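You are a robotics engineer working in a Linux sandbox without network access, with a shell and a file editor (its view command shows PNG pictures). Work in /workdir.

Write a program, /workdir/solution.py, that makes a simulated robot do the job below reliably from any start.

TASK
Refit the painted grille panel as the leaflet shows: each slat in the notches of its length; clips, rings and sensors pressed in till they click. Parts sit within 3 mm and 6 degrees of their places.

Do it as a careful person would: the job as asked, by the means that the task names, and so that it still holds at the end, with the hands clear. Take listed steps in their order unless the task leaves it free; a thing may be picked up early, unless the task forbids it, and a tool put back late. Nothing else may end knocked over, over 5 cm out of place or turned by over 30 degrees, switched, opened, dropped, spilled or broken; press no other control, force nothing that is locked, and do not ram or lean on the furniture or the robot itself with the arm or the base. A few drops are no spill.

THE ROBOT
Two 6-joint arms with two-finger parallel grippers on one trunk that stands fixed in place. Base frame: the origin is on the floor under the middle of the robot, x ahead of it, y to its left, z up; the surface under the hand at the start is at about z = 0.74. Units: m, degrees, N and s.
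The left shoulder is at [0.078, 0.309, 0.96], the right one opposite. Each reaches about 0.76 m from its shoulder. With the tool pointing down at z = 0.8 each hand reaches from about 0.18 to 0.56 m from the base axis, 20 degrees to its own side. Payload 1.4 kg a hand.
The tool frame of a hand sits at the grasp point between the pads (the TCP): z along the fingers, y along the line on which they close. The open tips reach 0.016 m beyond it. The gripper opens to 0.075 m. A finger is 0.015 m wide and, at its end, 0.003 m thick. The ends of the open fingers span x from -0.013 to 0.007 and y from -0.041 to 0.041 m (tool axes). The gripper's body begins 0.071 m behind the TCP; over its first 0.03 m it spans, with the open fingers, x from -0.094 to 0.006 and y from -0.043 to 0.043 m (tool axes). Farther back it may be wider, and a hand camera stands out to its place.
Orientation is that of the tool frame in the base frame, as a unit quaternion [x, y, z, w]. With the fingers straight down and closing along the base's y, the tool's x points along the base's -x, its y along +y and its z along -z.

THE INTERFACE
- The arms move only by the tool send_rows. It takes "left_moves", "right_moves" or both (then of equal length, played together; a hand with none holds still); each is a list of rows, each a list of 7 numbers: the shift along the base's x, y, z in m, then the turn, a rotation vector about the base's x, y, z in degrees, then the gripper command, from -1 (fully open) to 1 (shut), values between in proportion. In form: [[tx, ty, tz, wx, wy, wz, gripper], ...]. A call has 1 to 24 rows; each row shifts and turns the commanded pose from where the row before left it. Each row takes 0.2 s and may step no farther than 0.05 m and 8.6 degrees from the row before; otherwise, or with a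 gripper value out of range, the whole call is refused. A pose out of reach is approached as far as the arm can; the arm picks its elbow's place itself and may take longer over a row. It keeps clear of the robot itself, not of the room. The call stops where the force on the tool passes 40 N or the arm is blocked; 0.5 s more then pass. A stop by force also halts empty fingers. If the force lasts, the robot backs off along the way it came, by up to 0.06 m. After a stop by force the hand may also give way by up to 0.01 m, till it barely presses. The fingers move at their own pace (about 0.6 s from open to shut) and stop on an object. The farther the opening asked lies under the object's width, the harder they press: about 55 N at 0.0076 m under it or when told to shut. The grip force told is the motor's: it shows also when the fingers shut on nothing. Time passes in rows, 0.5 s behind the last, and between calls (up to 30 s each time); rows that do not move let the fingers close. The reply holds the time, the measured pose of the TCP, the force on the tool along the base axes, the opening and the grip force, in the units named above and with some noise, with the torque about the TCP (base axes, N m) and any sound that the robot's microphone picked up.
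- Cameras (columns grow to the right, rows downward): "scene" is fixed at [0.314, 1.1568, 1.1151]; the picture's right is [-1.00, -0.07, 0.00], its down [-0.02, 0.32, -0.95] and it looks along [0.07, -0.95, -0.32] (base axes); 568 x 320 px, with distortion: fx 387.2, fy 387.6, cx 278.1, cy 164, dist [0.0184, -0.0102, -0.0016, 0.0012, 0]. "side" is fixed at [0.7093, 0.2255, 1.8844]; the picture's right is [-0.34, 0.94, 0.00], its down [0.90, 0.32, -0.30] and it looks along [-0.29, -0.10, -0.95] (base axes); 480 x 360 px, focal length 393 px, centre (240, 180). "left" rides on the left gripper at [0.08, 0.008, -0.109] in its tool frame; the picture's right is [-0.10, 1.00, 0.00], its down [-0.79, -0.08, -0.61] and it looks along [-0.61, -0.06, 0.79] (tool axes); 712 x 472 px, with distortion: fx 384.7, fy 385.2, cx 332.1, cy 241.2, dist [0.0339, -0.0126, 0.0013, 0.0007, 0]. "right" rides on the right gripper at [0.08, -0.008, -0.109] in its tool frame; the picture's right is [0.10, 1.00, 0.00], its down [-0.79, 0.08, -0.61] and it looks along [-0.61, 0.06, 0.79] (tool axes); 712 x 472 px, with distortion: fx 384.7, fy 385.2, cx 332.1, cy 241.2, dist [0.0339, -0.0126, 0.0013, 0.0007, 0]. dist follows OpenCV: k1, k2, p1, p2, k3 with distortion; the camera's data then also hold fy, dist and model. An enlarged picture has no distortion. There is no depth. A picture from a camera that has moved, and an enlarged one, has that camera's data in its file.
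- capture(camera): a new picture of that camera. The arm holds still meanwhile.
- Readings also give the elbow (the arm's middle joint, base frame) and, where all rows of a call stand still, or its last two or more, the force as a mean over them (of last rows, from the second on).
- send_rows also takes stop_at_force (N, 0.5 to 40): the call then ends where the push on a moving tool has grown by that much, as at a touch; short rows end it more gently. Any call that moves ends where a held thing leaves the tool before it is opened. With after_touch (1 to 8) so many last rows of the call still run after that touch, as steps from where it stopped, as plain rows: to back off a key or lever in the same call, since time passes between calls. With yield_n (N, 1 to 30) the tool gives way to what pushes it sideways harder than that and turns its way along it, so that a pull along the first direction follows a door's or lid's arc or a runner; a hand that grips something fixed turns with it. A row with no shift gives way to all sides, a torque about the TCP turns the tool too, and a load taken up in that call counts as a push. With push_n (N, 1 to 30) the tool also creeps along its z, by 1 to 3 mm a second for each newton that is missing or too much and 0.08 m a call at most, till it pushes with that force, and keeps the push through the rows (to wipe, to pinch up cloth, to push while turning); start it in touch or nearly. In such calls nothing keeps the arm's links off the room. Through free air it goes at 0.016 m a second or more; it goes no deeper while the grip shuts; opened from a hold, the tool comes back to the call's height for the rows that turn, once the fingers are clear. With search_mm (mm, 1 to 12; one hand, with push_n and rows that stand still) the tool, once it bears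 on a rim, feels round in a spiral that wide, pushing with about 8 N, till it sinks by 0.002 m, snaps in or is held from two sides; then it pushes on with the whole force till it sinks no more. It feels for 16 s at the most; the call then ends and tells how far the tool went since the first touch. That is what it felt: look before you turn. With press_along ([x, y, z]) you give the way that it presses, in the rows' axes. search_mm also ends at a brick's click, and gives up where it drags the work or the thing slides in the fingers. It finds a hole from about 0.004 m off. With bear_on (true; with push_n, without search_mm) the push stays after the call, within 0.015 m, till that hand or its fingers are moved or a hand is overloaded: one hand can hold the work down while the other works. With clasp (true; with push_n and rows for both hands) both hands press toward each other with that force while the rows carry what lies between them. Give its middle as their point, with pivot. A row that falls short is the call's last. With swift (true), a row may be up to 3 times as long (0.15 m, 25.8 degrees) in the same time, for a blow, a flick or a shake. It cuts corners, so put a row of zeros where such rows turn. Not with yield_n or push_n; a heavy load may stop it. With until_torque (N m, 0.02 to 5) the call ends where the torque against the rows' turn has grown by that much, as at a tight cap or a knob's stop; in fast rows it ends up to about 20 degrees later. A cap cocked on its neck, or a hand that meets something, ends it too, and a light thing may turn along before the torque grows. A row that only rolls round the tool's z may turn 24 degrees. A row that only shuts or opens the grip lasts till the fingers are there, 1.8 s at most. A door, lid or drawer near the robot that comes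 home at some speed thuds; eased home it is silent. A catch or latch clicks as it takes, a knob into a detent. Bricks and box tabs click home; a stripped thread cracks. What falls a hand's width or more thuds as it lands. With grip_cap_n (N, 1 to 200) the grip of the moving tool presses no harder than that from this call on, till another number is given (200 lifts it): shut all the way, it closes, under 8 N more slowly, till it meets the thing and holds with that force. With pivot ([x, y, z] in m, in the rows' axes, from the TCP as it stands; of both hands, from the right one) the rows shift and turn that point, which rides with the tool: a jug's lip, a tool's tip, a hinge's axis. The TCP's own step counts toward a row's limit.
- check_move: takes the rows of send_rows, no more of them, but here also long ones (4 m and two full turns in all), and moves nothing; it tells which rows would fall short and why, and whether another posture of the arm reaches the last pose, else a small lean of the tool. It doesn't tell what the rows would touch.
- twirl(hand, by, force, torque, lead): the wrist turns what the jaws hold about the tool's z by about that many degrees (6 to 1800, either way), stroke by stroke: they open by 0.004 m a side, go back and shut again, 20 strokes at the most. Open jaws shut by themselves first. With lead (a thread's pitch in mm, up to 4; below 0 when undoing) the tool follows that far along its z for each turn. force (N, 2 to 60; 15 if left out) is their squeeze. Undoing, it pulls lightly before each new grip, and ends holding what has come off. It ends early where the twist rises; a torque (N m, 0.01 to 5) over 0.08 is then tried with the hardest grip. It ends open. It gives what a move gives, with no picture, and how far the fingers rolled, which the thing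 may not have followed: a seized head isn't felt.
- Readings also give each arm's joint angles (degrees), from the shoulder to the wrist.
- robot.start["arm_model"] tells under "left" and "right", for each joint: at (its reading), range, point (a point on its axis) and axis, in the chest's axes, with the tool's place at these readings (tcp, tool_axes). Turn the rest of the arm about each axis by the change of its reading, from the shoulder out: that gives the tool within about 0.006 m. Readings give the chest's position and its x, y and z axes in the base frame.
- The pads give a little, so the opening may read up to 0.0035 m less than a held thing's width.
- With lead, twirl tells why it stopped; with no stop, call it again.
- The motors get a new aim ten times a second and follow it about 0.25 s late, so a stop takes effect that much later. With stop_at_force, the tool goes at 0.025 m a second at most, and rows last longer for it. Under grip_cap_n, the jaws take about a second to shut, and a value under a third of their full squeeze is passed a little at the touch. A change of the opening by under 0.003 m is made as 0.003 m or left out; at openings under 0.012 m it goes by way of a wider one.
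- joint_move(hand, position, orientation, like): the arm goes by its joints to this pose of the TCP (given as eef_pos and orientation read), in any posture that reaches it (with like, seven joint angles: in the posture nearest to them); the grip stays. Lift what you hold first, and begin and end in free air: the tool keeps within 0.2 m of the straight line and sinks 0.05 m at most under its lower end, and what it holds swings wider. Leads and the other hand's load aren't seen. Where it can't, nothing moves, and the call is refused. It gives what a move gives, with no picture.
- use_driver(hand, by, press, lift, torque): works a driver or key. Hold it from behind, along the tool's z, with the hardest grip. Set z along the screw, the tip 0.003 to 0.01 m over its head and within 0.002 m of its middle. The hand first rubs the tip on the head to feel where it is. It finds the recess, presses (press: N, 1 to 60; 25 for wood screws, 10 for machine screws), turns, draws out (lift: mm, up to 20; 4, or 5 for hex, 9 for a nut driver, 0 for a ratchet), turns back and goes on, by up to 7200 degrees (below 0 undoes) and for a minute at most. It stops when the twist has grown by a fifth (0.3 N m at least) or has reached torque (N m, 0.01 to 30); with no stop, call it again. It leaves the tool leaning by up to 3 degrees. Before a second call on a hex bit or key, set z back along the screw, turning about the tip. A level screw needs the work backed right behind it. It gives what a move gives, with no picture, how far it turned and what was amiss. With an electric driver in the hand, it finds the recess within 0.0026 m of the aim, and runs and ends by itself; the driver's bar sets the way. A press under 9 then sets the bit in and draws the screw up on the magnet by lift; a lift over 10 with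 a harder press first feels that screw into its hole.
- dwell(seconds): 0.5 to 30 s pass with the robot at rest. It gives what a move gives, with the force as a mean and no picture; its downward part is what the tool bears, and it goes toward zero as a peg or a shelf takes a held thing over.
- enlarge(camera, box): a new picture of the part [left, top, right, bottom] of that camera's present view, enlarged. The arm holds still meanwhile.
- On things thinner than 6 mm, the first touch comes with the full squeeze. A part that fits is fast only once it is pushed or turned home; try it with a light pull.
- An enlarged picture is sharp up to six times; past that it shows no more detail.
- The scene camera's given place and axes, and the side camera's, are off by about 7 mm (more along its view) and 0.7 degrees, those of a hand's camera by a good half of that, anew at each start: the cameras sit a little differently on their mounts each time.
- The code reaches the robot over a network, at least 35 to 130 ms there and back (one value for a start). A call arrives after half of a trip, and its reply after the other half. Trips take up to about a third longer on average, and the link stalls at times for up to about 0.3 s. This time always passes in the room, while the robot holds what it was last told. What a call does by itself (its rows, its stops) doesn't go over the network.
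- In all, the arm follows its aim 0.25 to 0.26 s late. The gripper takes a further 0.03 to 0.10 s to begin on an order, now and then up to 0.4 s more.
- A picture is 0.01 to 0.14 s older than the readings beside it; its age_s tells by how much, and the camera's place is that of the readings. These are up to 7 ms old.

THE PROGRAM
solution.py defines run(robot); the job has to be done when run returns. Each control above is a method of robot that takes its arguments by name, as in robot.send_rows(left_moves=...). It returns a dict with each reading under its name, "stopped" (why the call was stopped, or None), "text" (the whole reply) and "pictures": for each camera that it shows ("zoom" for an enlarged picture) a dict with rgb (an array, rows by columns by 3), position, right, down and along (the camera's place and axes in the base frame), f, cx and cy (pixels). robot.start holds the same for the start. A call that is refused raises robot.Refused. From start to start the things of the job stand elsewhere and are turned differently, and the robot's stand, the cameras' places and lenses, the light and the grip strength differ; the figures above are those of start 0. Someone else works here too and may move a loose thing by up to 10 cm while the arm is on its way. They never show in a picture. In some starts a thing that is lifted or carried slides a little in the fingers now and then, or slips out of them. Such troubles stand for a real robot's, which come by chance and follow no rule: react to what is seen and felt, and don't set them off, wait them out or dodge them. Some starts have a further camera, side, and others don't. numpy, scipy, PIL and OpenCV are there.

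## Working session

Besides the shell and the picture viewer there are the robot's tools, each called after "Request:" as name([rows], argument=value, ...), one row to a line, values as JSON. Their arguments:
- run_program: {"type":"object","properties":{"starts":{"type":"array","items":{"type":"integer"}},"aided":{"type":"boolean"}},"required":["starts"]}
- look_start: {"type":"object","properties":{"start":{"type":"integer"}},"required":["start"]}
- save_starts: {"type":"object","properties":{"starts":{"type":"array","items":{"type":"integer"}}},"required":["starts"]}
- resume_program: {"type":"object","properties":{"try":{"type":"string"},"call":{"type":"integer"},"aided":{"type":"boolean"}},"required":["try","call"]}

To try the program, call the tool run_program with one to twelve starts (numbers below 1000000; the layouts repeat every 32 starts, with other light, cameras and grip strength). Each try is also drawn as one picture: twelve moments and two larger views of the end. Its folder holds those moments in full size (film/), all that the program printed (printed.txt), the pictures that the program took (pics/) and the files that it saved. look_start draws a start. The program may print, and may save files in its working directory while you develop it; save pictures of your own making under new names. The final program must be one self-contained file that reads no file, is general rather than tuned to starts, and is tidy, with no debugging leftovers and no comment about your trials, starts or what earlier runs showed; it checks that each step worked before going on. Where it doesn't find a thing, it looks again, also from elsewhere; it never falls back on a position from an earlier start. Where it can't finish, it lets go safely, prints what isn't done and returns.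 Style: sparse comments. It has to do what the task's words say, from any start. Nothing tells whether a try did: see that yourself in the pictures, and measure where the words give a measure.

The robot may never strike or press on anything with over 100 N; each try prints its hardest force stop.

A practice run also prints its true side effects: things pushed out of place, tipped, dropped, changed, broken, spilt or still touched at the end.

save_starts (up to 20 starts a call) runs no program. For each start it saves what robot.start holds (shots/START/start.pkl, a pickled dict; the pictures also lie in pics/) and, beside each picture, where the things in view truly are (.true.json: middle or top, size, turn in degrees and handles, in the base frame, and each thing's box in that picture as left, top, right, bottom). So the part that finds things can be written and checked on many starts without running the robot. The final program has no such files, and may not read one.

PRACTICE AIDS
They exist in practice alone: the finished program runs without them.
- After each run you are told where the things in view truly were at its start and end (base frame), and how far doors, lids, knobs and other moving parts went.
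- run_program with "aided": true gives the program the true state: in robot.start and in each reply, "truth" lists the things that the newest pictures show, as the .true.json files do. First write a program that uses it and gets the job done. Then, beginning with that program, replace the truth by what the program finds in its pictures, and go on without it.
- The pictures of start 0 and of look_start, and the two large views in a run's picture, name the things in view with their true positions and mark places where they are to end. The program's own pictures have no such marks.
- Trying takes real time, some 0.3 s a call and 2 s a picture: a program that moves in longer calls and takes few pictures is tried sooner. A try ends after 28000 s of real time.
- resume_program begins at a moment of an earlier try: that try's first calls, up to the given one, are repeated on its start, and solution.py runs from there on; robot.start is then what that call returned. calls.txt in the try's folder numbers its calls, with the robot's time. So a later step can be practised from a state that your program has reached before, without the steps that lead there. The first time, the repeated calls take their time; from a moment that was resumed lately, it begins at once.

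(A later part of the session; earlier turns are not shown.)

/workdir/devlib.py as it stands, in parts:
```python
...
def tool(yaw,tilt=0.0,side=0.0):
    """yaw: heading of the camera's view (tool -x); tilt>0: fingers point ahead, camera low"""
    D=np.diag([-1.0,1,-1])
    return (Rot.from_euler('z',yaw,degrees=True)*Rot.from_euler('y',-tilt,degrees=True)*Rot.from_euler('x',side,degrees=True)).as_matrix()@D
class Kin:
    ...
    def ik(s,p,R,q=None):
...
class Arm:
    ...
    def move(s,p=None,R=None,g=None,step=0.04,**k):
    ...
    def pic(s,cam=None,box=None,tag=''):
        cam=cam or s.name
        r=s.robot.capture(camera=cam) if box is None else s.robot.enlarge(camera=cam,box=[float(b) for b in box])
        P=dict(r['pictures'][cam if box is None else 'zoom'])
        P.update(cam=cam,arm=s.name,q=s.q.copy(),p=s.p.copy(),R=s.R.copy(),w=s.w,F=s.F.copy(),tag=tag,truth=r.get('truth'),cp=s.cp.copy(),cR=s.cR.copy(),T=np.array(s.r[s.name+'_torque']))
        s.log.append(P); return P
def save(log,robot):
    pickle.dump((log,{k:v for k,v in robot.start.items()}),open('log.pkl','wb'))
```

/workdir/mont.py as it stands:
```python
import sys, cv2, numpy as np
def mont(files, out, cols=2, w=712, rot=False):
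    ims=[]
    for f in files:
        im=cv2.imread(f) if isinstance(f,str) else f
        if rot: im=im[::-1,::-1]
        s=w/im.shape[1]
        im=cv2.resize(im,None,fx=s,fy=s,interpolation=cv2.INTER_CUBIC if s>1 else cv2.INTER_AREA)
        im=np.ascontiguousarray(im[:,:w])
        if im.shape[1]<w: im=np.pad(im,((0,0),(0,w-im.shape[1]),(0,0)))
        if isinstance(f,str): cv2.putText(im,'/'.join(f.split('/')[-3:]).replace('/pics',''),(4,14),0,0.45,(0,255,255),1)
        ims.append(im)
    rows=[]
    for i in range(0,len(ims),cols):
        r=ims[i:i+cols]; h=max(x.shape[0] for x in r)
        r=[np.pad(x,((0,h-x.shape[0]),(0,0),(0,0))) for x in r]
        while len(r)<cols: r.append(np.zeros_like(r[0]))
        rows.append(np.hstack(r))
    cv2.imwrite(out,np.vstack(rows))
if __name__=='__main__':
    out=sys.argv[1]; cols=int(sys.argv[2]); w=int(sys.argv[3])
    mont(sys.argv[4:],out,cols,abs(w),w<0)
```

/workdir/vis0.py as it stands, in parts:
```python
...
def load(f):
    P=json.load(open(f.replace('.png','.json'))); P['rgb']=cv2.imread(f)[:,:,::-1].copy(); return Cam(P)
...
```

View /workdir/tmp/a.png

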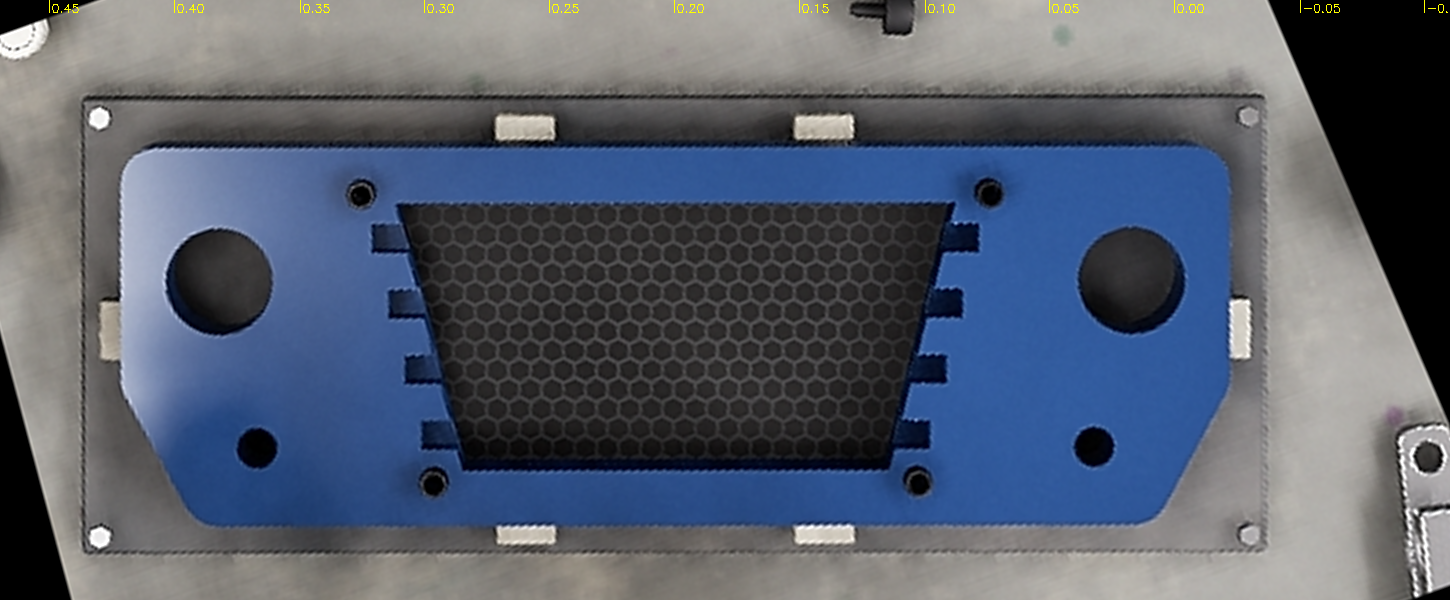

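```bash
cd /workdir; cat > solution.py <<'E'
import sys; sys.path.insert(0,'/workdir')
from devlib import *
def run(robot):
    log=[]; A={n:Arm(robot,n,log) for n in ('left','right')}; L,Rr=A['left'],A['right']
    def zoom(a,c,h,tag,cam=None):
        S=a.pic(cam,tag=tag+'_full')
        v=np.array(c)-S['position']; z=v@S['along']; u=S['cx']+S['f']*(v@S['right'])/z; w=S['cy']+S['f']*(v@S['down'])/z; r=S['f']*h/z
        H,W=S['rgb'].shape[:2]
        a.pic(cam,[max(0,u-r),max(0,w-r*0.66),min(W-1,u+r),min(H-1,w+r*0.66)],tag)
    def look(a,c,yaw,tilt,d,h,tag,off=-12):
        R=tool(yaw,tilt); ang=np.radians(37.7+off); view=R@np.array([-np.sin(ang),0,np.cos(ang)])
        p=np.array(c)-view*d-R@np.array([0.08,0,-0.109])
        if a.kin.ik(p,R,a.q) is None: print('no ik',tag); return
        a.move(np.r_[a.cp[:2],max(a.cp[2],0.86)]); a.move(np.r_[p[:2],max(p[2],0.86)],R); a.move(p)
        zoom(a,c,h,tag)
    for g in (-1,-0.333,0.333,0.75,1):
        for a in (L,Rr):
            a.move(g=g); a.move(); a.pic(tag='grip'); a.pic(box=[180,130,480,330],tag='gripzoom')
    L.move(g=-1); Rr.move(g=-1)
    for tilt in (-5,30):
        d=0.2 if tilt<0 else 0.22
        look(L,[0.369,0.512,0.747],35,tilt if tilt>0 else 0,d,0.06,'ring')
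        look(L,[0.444,0.494,0.753],30,tilt,d,0.04,'sensor')
        look(L,[0.526,0.501,0.757],30,tilt,d,0.05,'fog')
        look(L,[0.305,0.647,0.748],80,tilt,d+0.02,0.09,'trim')
        look(L,[0.338,0.445,0.751],30,tilt,d,0.04,'slatend')
        look(L,[0.432,0.296,0.77],0,tilt,d,0.045,'boss')
        look(Rr,[0.443,-0.295,0.749],0,tilt,d,0.04,'clip')
        look(Rr,[0.43,-0.205,0.75],20,tilt,d,0.05,'block')
    look(L,[0.49,0.31,0.77],-80,10,0.2,0.07,'notch')
    look(L,[0.49,0.31,0.77],70,10,0.2,0.07,'notch')
    L.move(np.r_[L.cp[:2],0.95]); Rr.move(np.r_[Rr.cp[:2],0.95])
    for yaw in (0,90):
        L.move([0.35,0.55,0.88],tool(yaw)); L.move(); zoom(L,L.p+[0,0,0.07]+L.R[:,0]*0.0,0.19,'hand','scene'); zoom(L,L.p+[0,0,0.025],0.08,'fingers','scene')
    L.move(g=1); L.move(); zoom(L,L.p+[0,0,0.07],0.19,'hand','scene'); zoom(L,L.p+[0,0,0.025],0.08,'fingers','scene')
    L.move([0.35,0.55,0.88],tool(0)); zoom(L,L.p+[0,0,0.025],0.08,'fingers','scene')
    save(log,robot)
E
```

```text
(no output)
```

Request:
run_program(starts=[0], aided=true)

```text
start 0: the program ran to its end; ended at 100 s after 150 calls; force stops 0; side effects: none; picture: runs/007_start0/film.png
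truly, at the start (base frame, m): shortest slat middle [0.324, 0.035, 0.751], turned -92.0 degrees; short slat middle [0.247, 0.34, 0.751], turned -87.0 degrees; long slat middle [0.273, 0.088, 0.751], turned -82.0 degrees; longest slat middle [0.329, 0.337, 0.751], turned -95.0 degrees; side trim middle [0.305, 0.647, 0.748], turned -94.0 degrees; fog light middle [0.526, 0.501, 0.757], turned 80.0 degrees; side trim middle [0.367, -0.111, 0.748], turned -84.0 degrees; fog light middle [0.533, -0.104, 0.757], turned 120.0 degrees; fog light ring middle [0.369, 0.512, 0.747], turned 160.0 degrees; fog light ring middle [0.558, -0.294, 0.747], turned -130.0 degrees; parking sensor middle [0.444, 0.494, 0.753], turned 25.0 degrees; parking sensor middle [0.601, 0.463, 0.753], turned 101.0 degrees; push clip middle [0.443, -0.295, 0.749], turned 96.0 degrees; push clip middle [0.607, 0.116, 0.749], turned 87.0 degrees; push clip middle [0.379, -0.156, 0.749], turned -11.0 degrees; push clip middle [0.341, -0.211, 0.749], turned 81.0 degrees
truly, at the end (base frame, m): shortest slat middle [0.324, 0.035, 0.751], turned -92.0 degrees; short slat middle [0.247, 0.34, 0.751], turned -87.0 degrees; long slat middle [0.273, 0.088, 0.751], turned -82.0 degrees; longest slat middle [0.329, 0.337, 0.751], turned -95.0 degrees; side trim middle [0.305, 0.647, 0.748], turned -94.0 degrees; fog light middle [0.526, 0.501, 0.757], turned 80.0 degrees; side trim middle [0.367, -0.111, 0.748], turned -84.0 degrees; fog light middle [0.533, -0.104, 0.757], turned 120.0 degrees; fog light ring middle [0.369, 0.512, 0.747], turned 160.0 degrees; fog light ring middle [0.558, -0.294, 0.747], turned -130.0 degrees; parking sensor middle [0.444, 0.494, 0.753], turned 25.0 degrees; parking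 sensor middle [0.601, 0.463, 0.753], turned 101.0 degrees; push clip middle [0.443, -0.295, 0.749], turned 96.0 degrees; push clip middle [0.607, 0.116, 0.749], turned 87.0 degrees; push clip middle [0.379, -0.156, 0.749], turned -11.0 degrees; push clip middle [0.341, -0.211, 0.749], turned 81.0 degrees
no ik fog
```

```bash
cd /workdir; cat > showlog.py <<'E'
import pickle,sys,cv2,numpy as np
from mont import mont
def show(run,sel,out,cols,w):
    log,_=pickle.load(open(run+'/log.pkl','rb')); ims=[]
    for i,P in enumerate(log):
        if sel(i,P):
            im=P['rgb'][:,:,::-1].copy(); cv2.putText(im,f"{i} {P['tag']} w{P['w']*1000:.1f}",(4,20),0,0.7,(0,255,255),1); ims.append(im)
    mont(ims,out,cols,w)
E
python3 - <<'E'
from showlog import *
import glob
r=sorted(glob.glob('runs/*'))[-1]; print(r)
show(r,lambda i,P:P['tag'] in('ring','sensor','fog','trim','slatend','boss','clip','block','notch'),'tmp/a.png',3,620)
show(r,lambda i,P:P['tag'] in('hand','fingers'),'tmp/b.png',2,800)
E
```

```text
runs/007_start0
```

View /workdir/tmp/a.png

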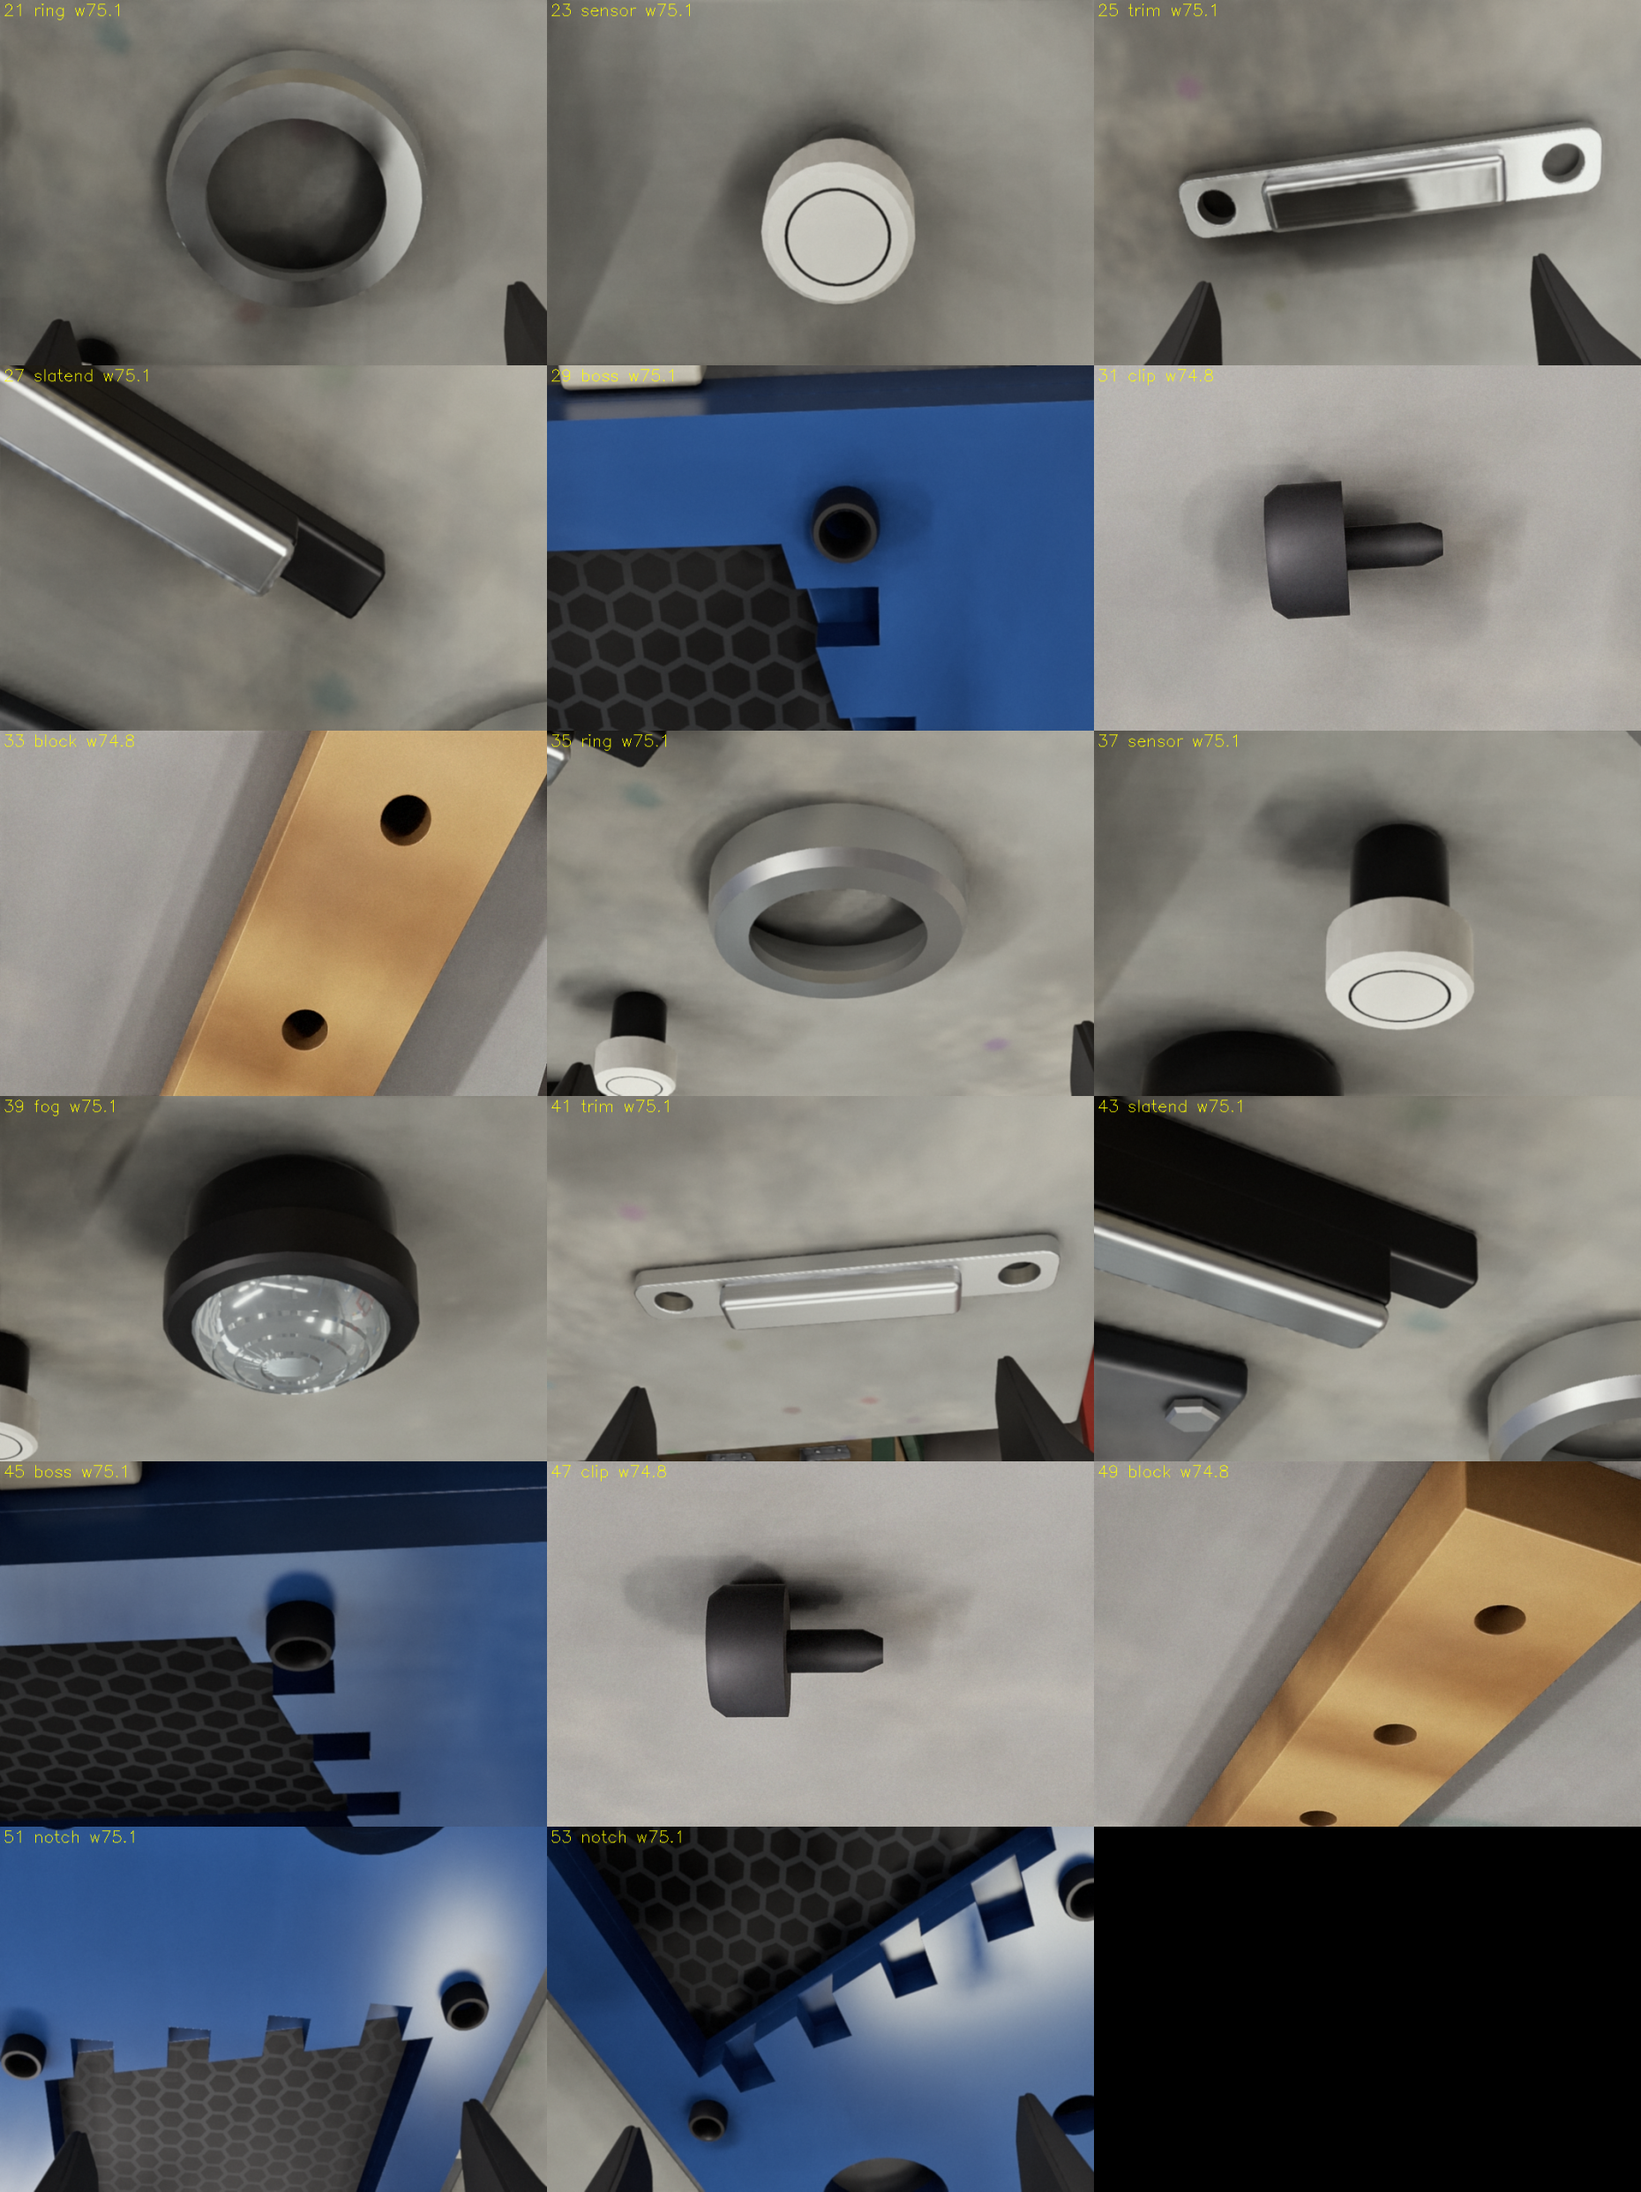

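View /workdir/tmp/b.png

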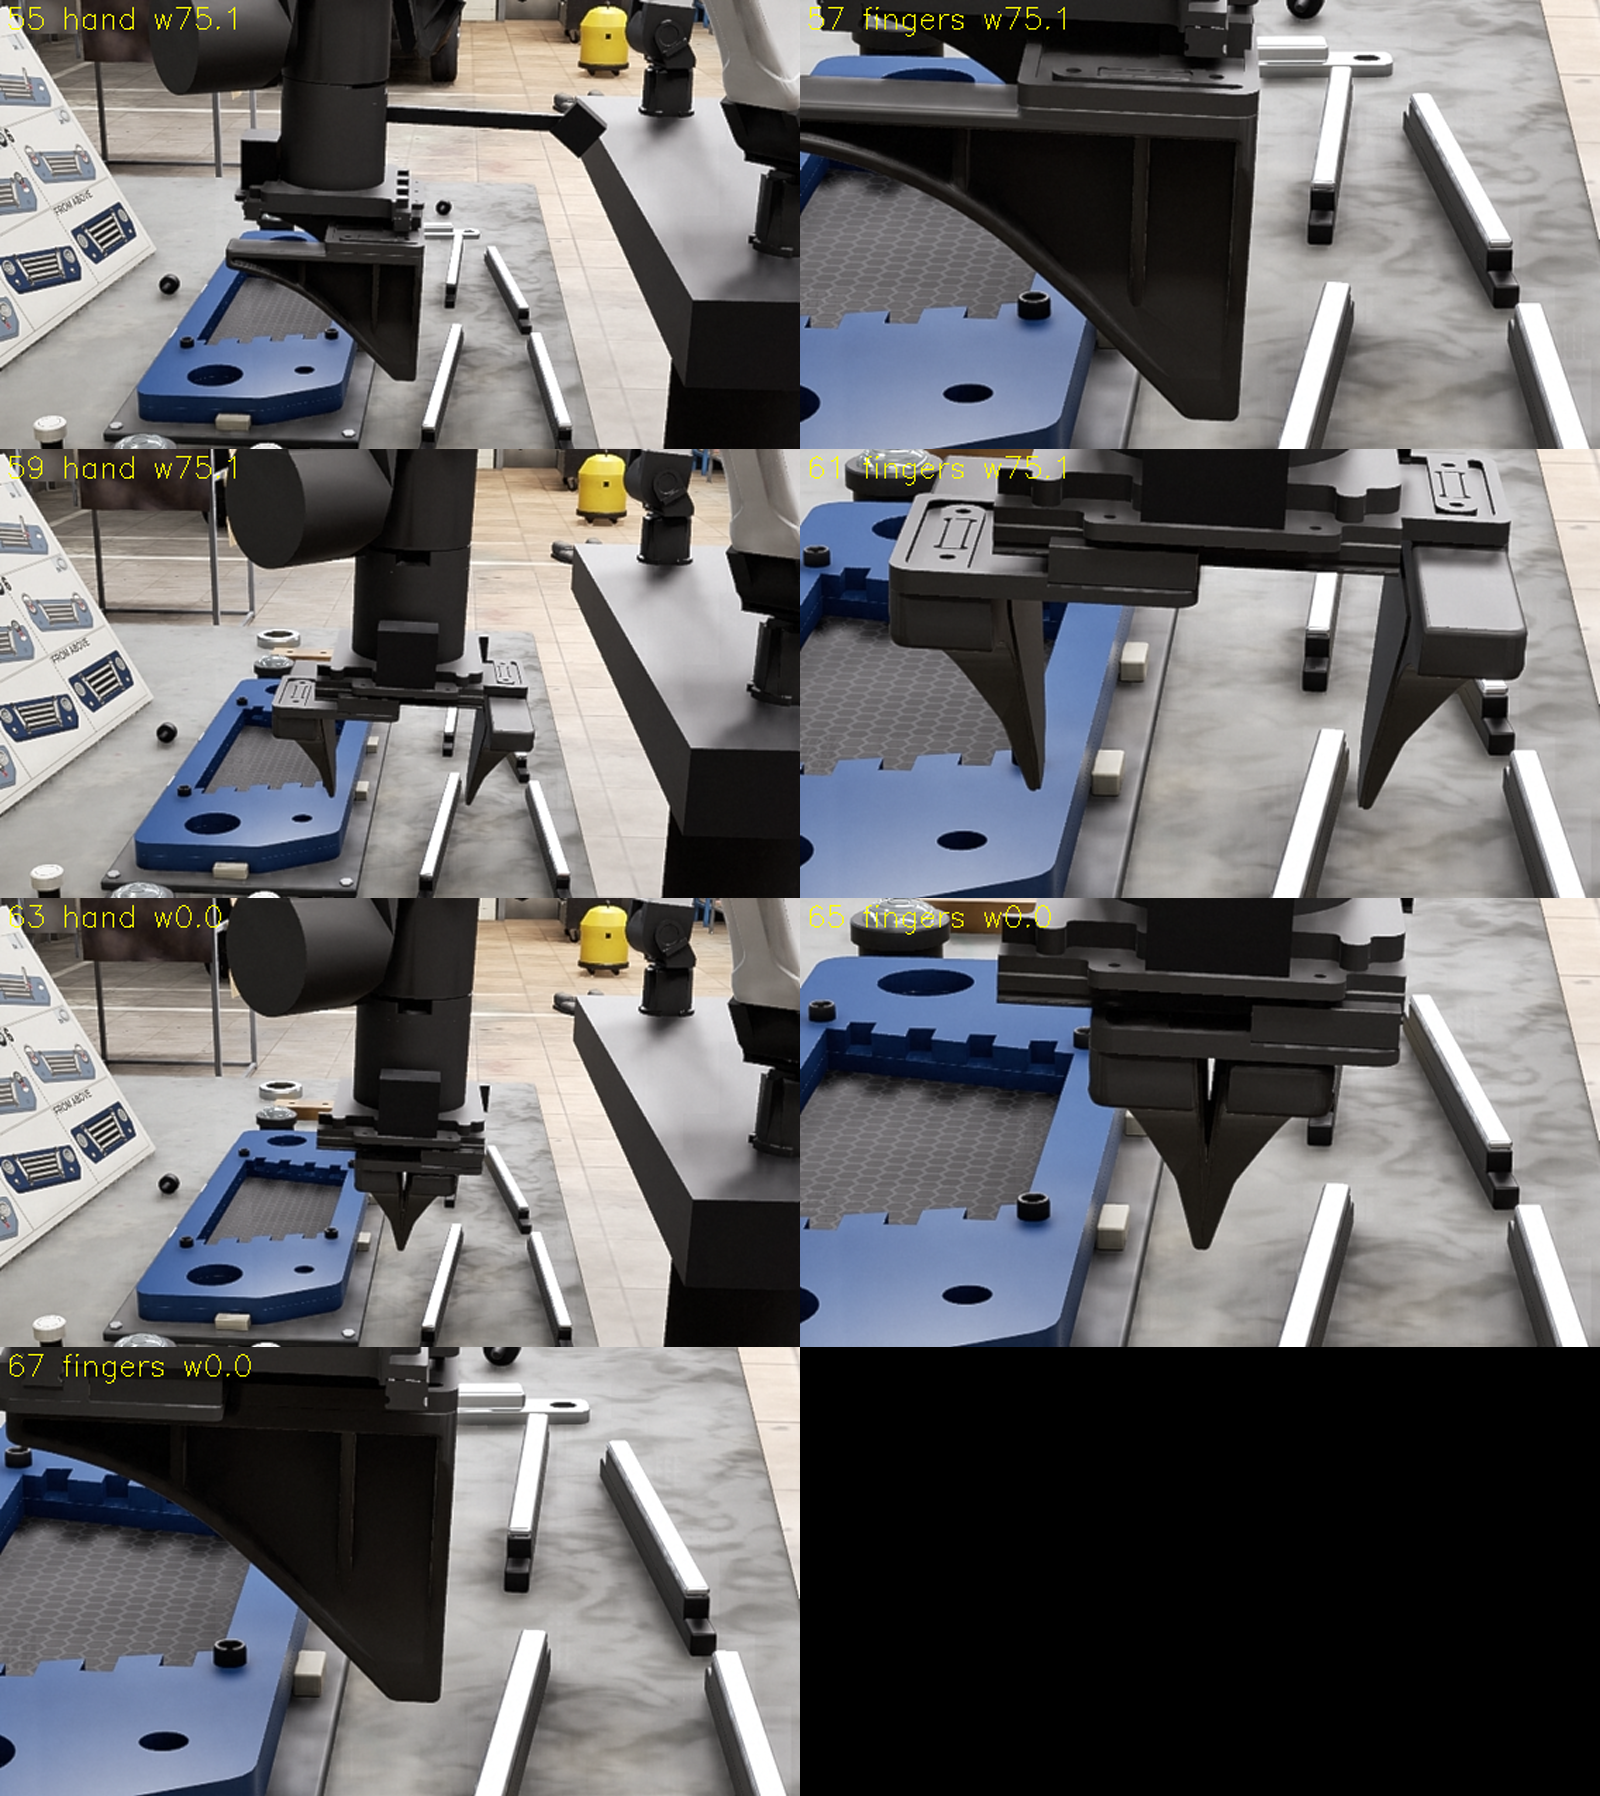

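```bash
cd /workdir; ls; python3 -c "import torch" 2>&1 | tail -1; python3 -c "import numba" 2>&1 | tail -1; which gcc cc g++; python3 - <<'E'
from showlog import *
show('runs/007_start0',lambda i,P:P['tag'] in('grip',) and i in (0,2,8,10,16,18),'tmp/a.png',2,712)
log,_=pickle.load(open('runs/007_start0/log.pkl','rb'))
print([(i,P['tag'],P['cam'],P['w']) for i,P in enumerate(log[:20])])
E
```

```text
__pycache__
devlib.py
mont.py
pics
runs
shots
showlog.py
solution.py
start0
tab.py
tmp
vis0.py
ModuleNotFoundError: No module named 'torch'
ModuleNotFoundError: No module named 'numba'
[(0, 'grip', 'left', 0.0751), (1, 'gripzoom', 'left', 0.0751), (2, 'grip', 'right', 0.0751), (3, 'gripzoom', 'right', 0.0751), (4, 'grip', 'left', 0.05), (5, 'gripzoom', 'left', 0.05), (6, 'grip', 'right', 0.05), (7, 'gripzoom', 'right', 0.05), (8, 'grip', 'left', 0.0251), (9, 'gripzoom', 'left', 0.0251), (10, 'grip', 'right', 0.0251), (11, 'gripzoom', 'right', 0.0251), (12, 'grip', 'left', 0.01), (13, 'gripzoom', 'left', 0.01), (14, 'grip', 'right', 0.01), (15, 'gripzoom', 'right', 0.01), (16, 'grip', 'left', 0.0), (17, 'gripzoom', 'left', 0.0), (18, 'grip', 'right', 0.0), (19, 'gripzoom', 'right', 0.0)]which: no gcc in (/usr/local/sbin:/usr/local/bin:/usr/sbin:/usr/bin:/sbin:/bin)
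which: no cc in (/usr/local/sbin:/usr/local/bin:/usr/sbin:/usr/bin:/sbin:/bin)
which: no g++ in (/usr/local/sbin:/usr/local/bin:/usr/sbin:/usr/bin:/sbin:/bin)
```

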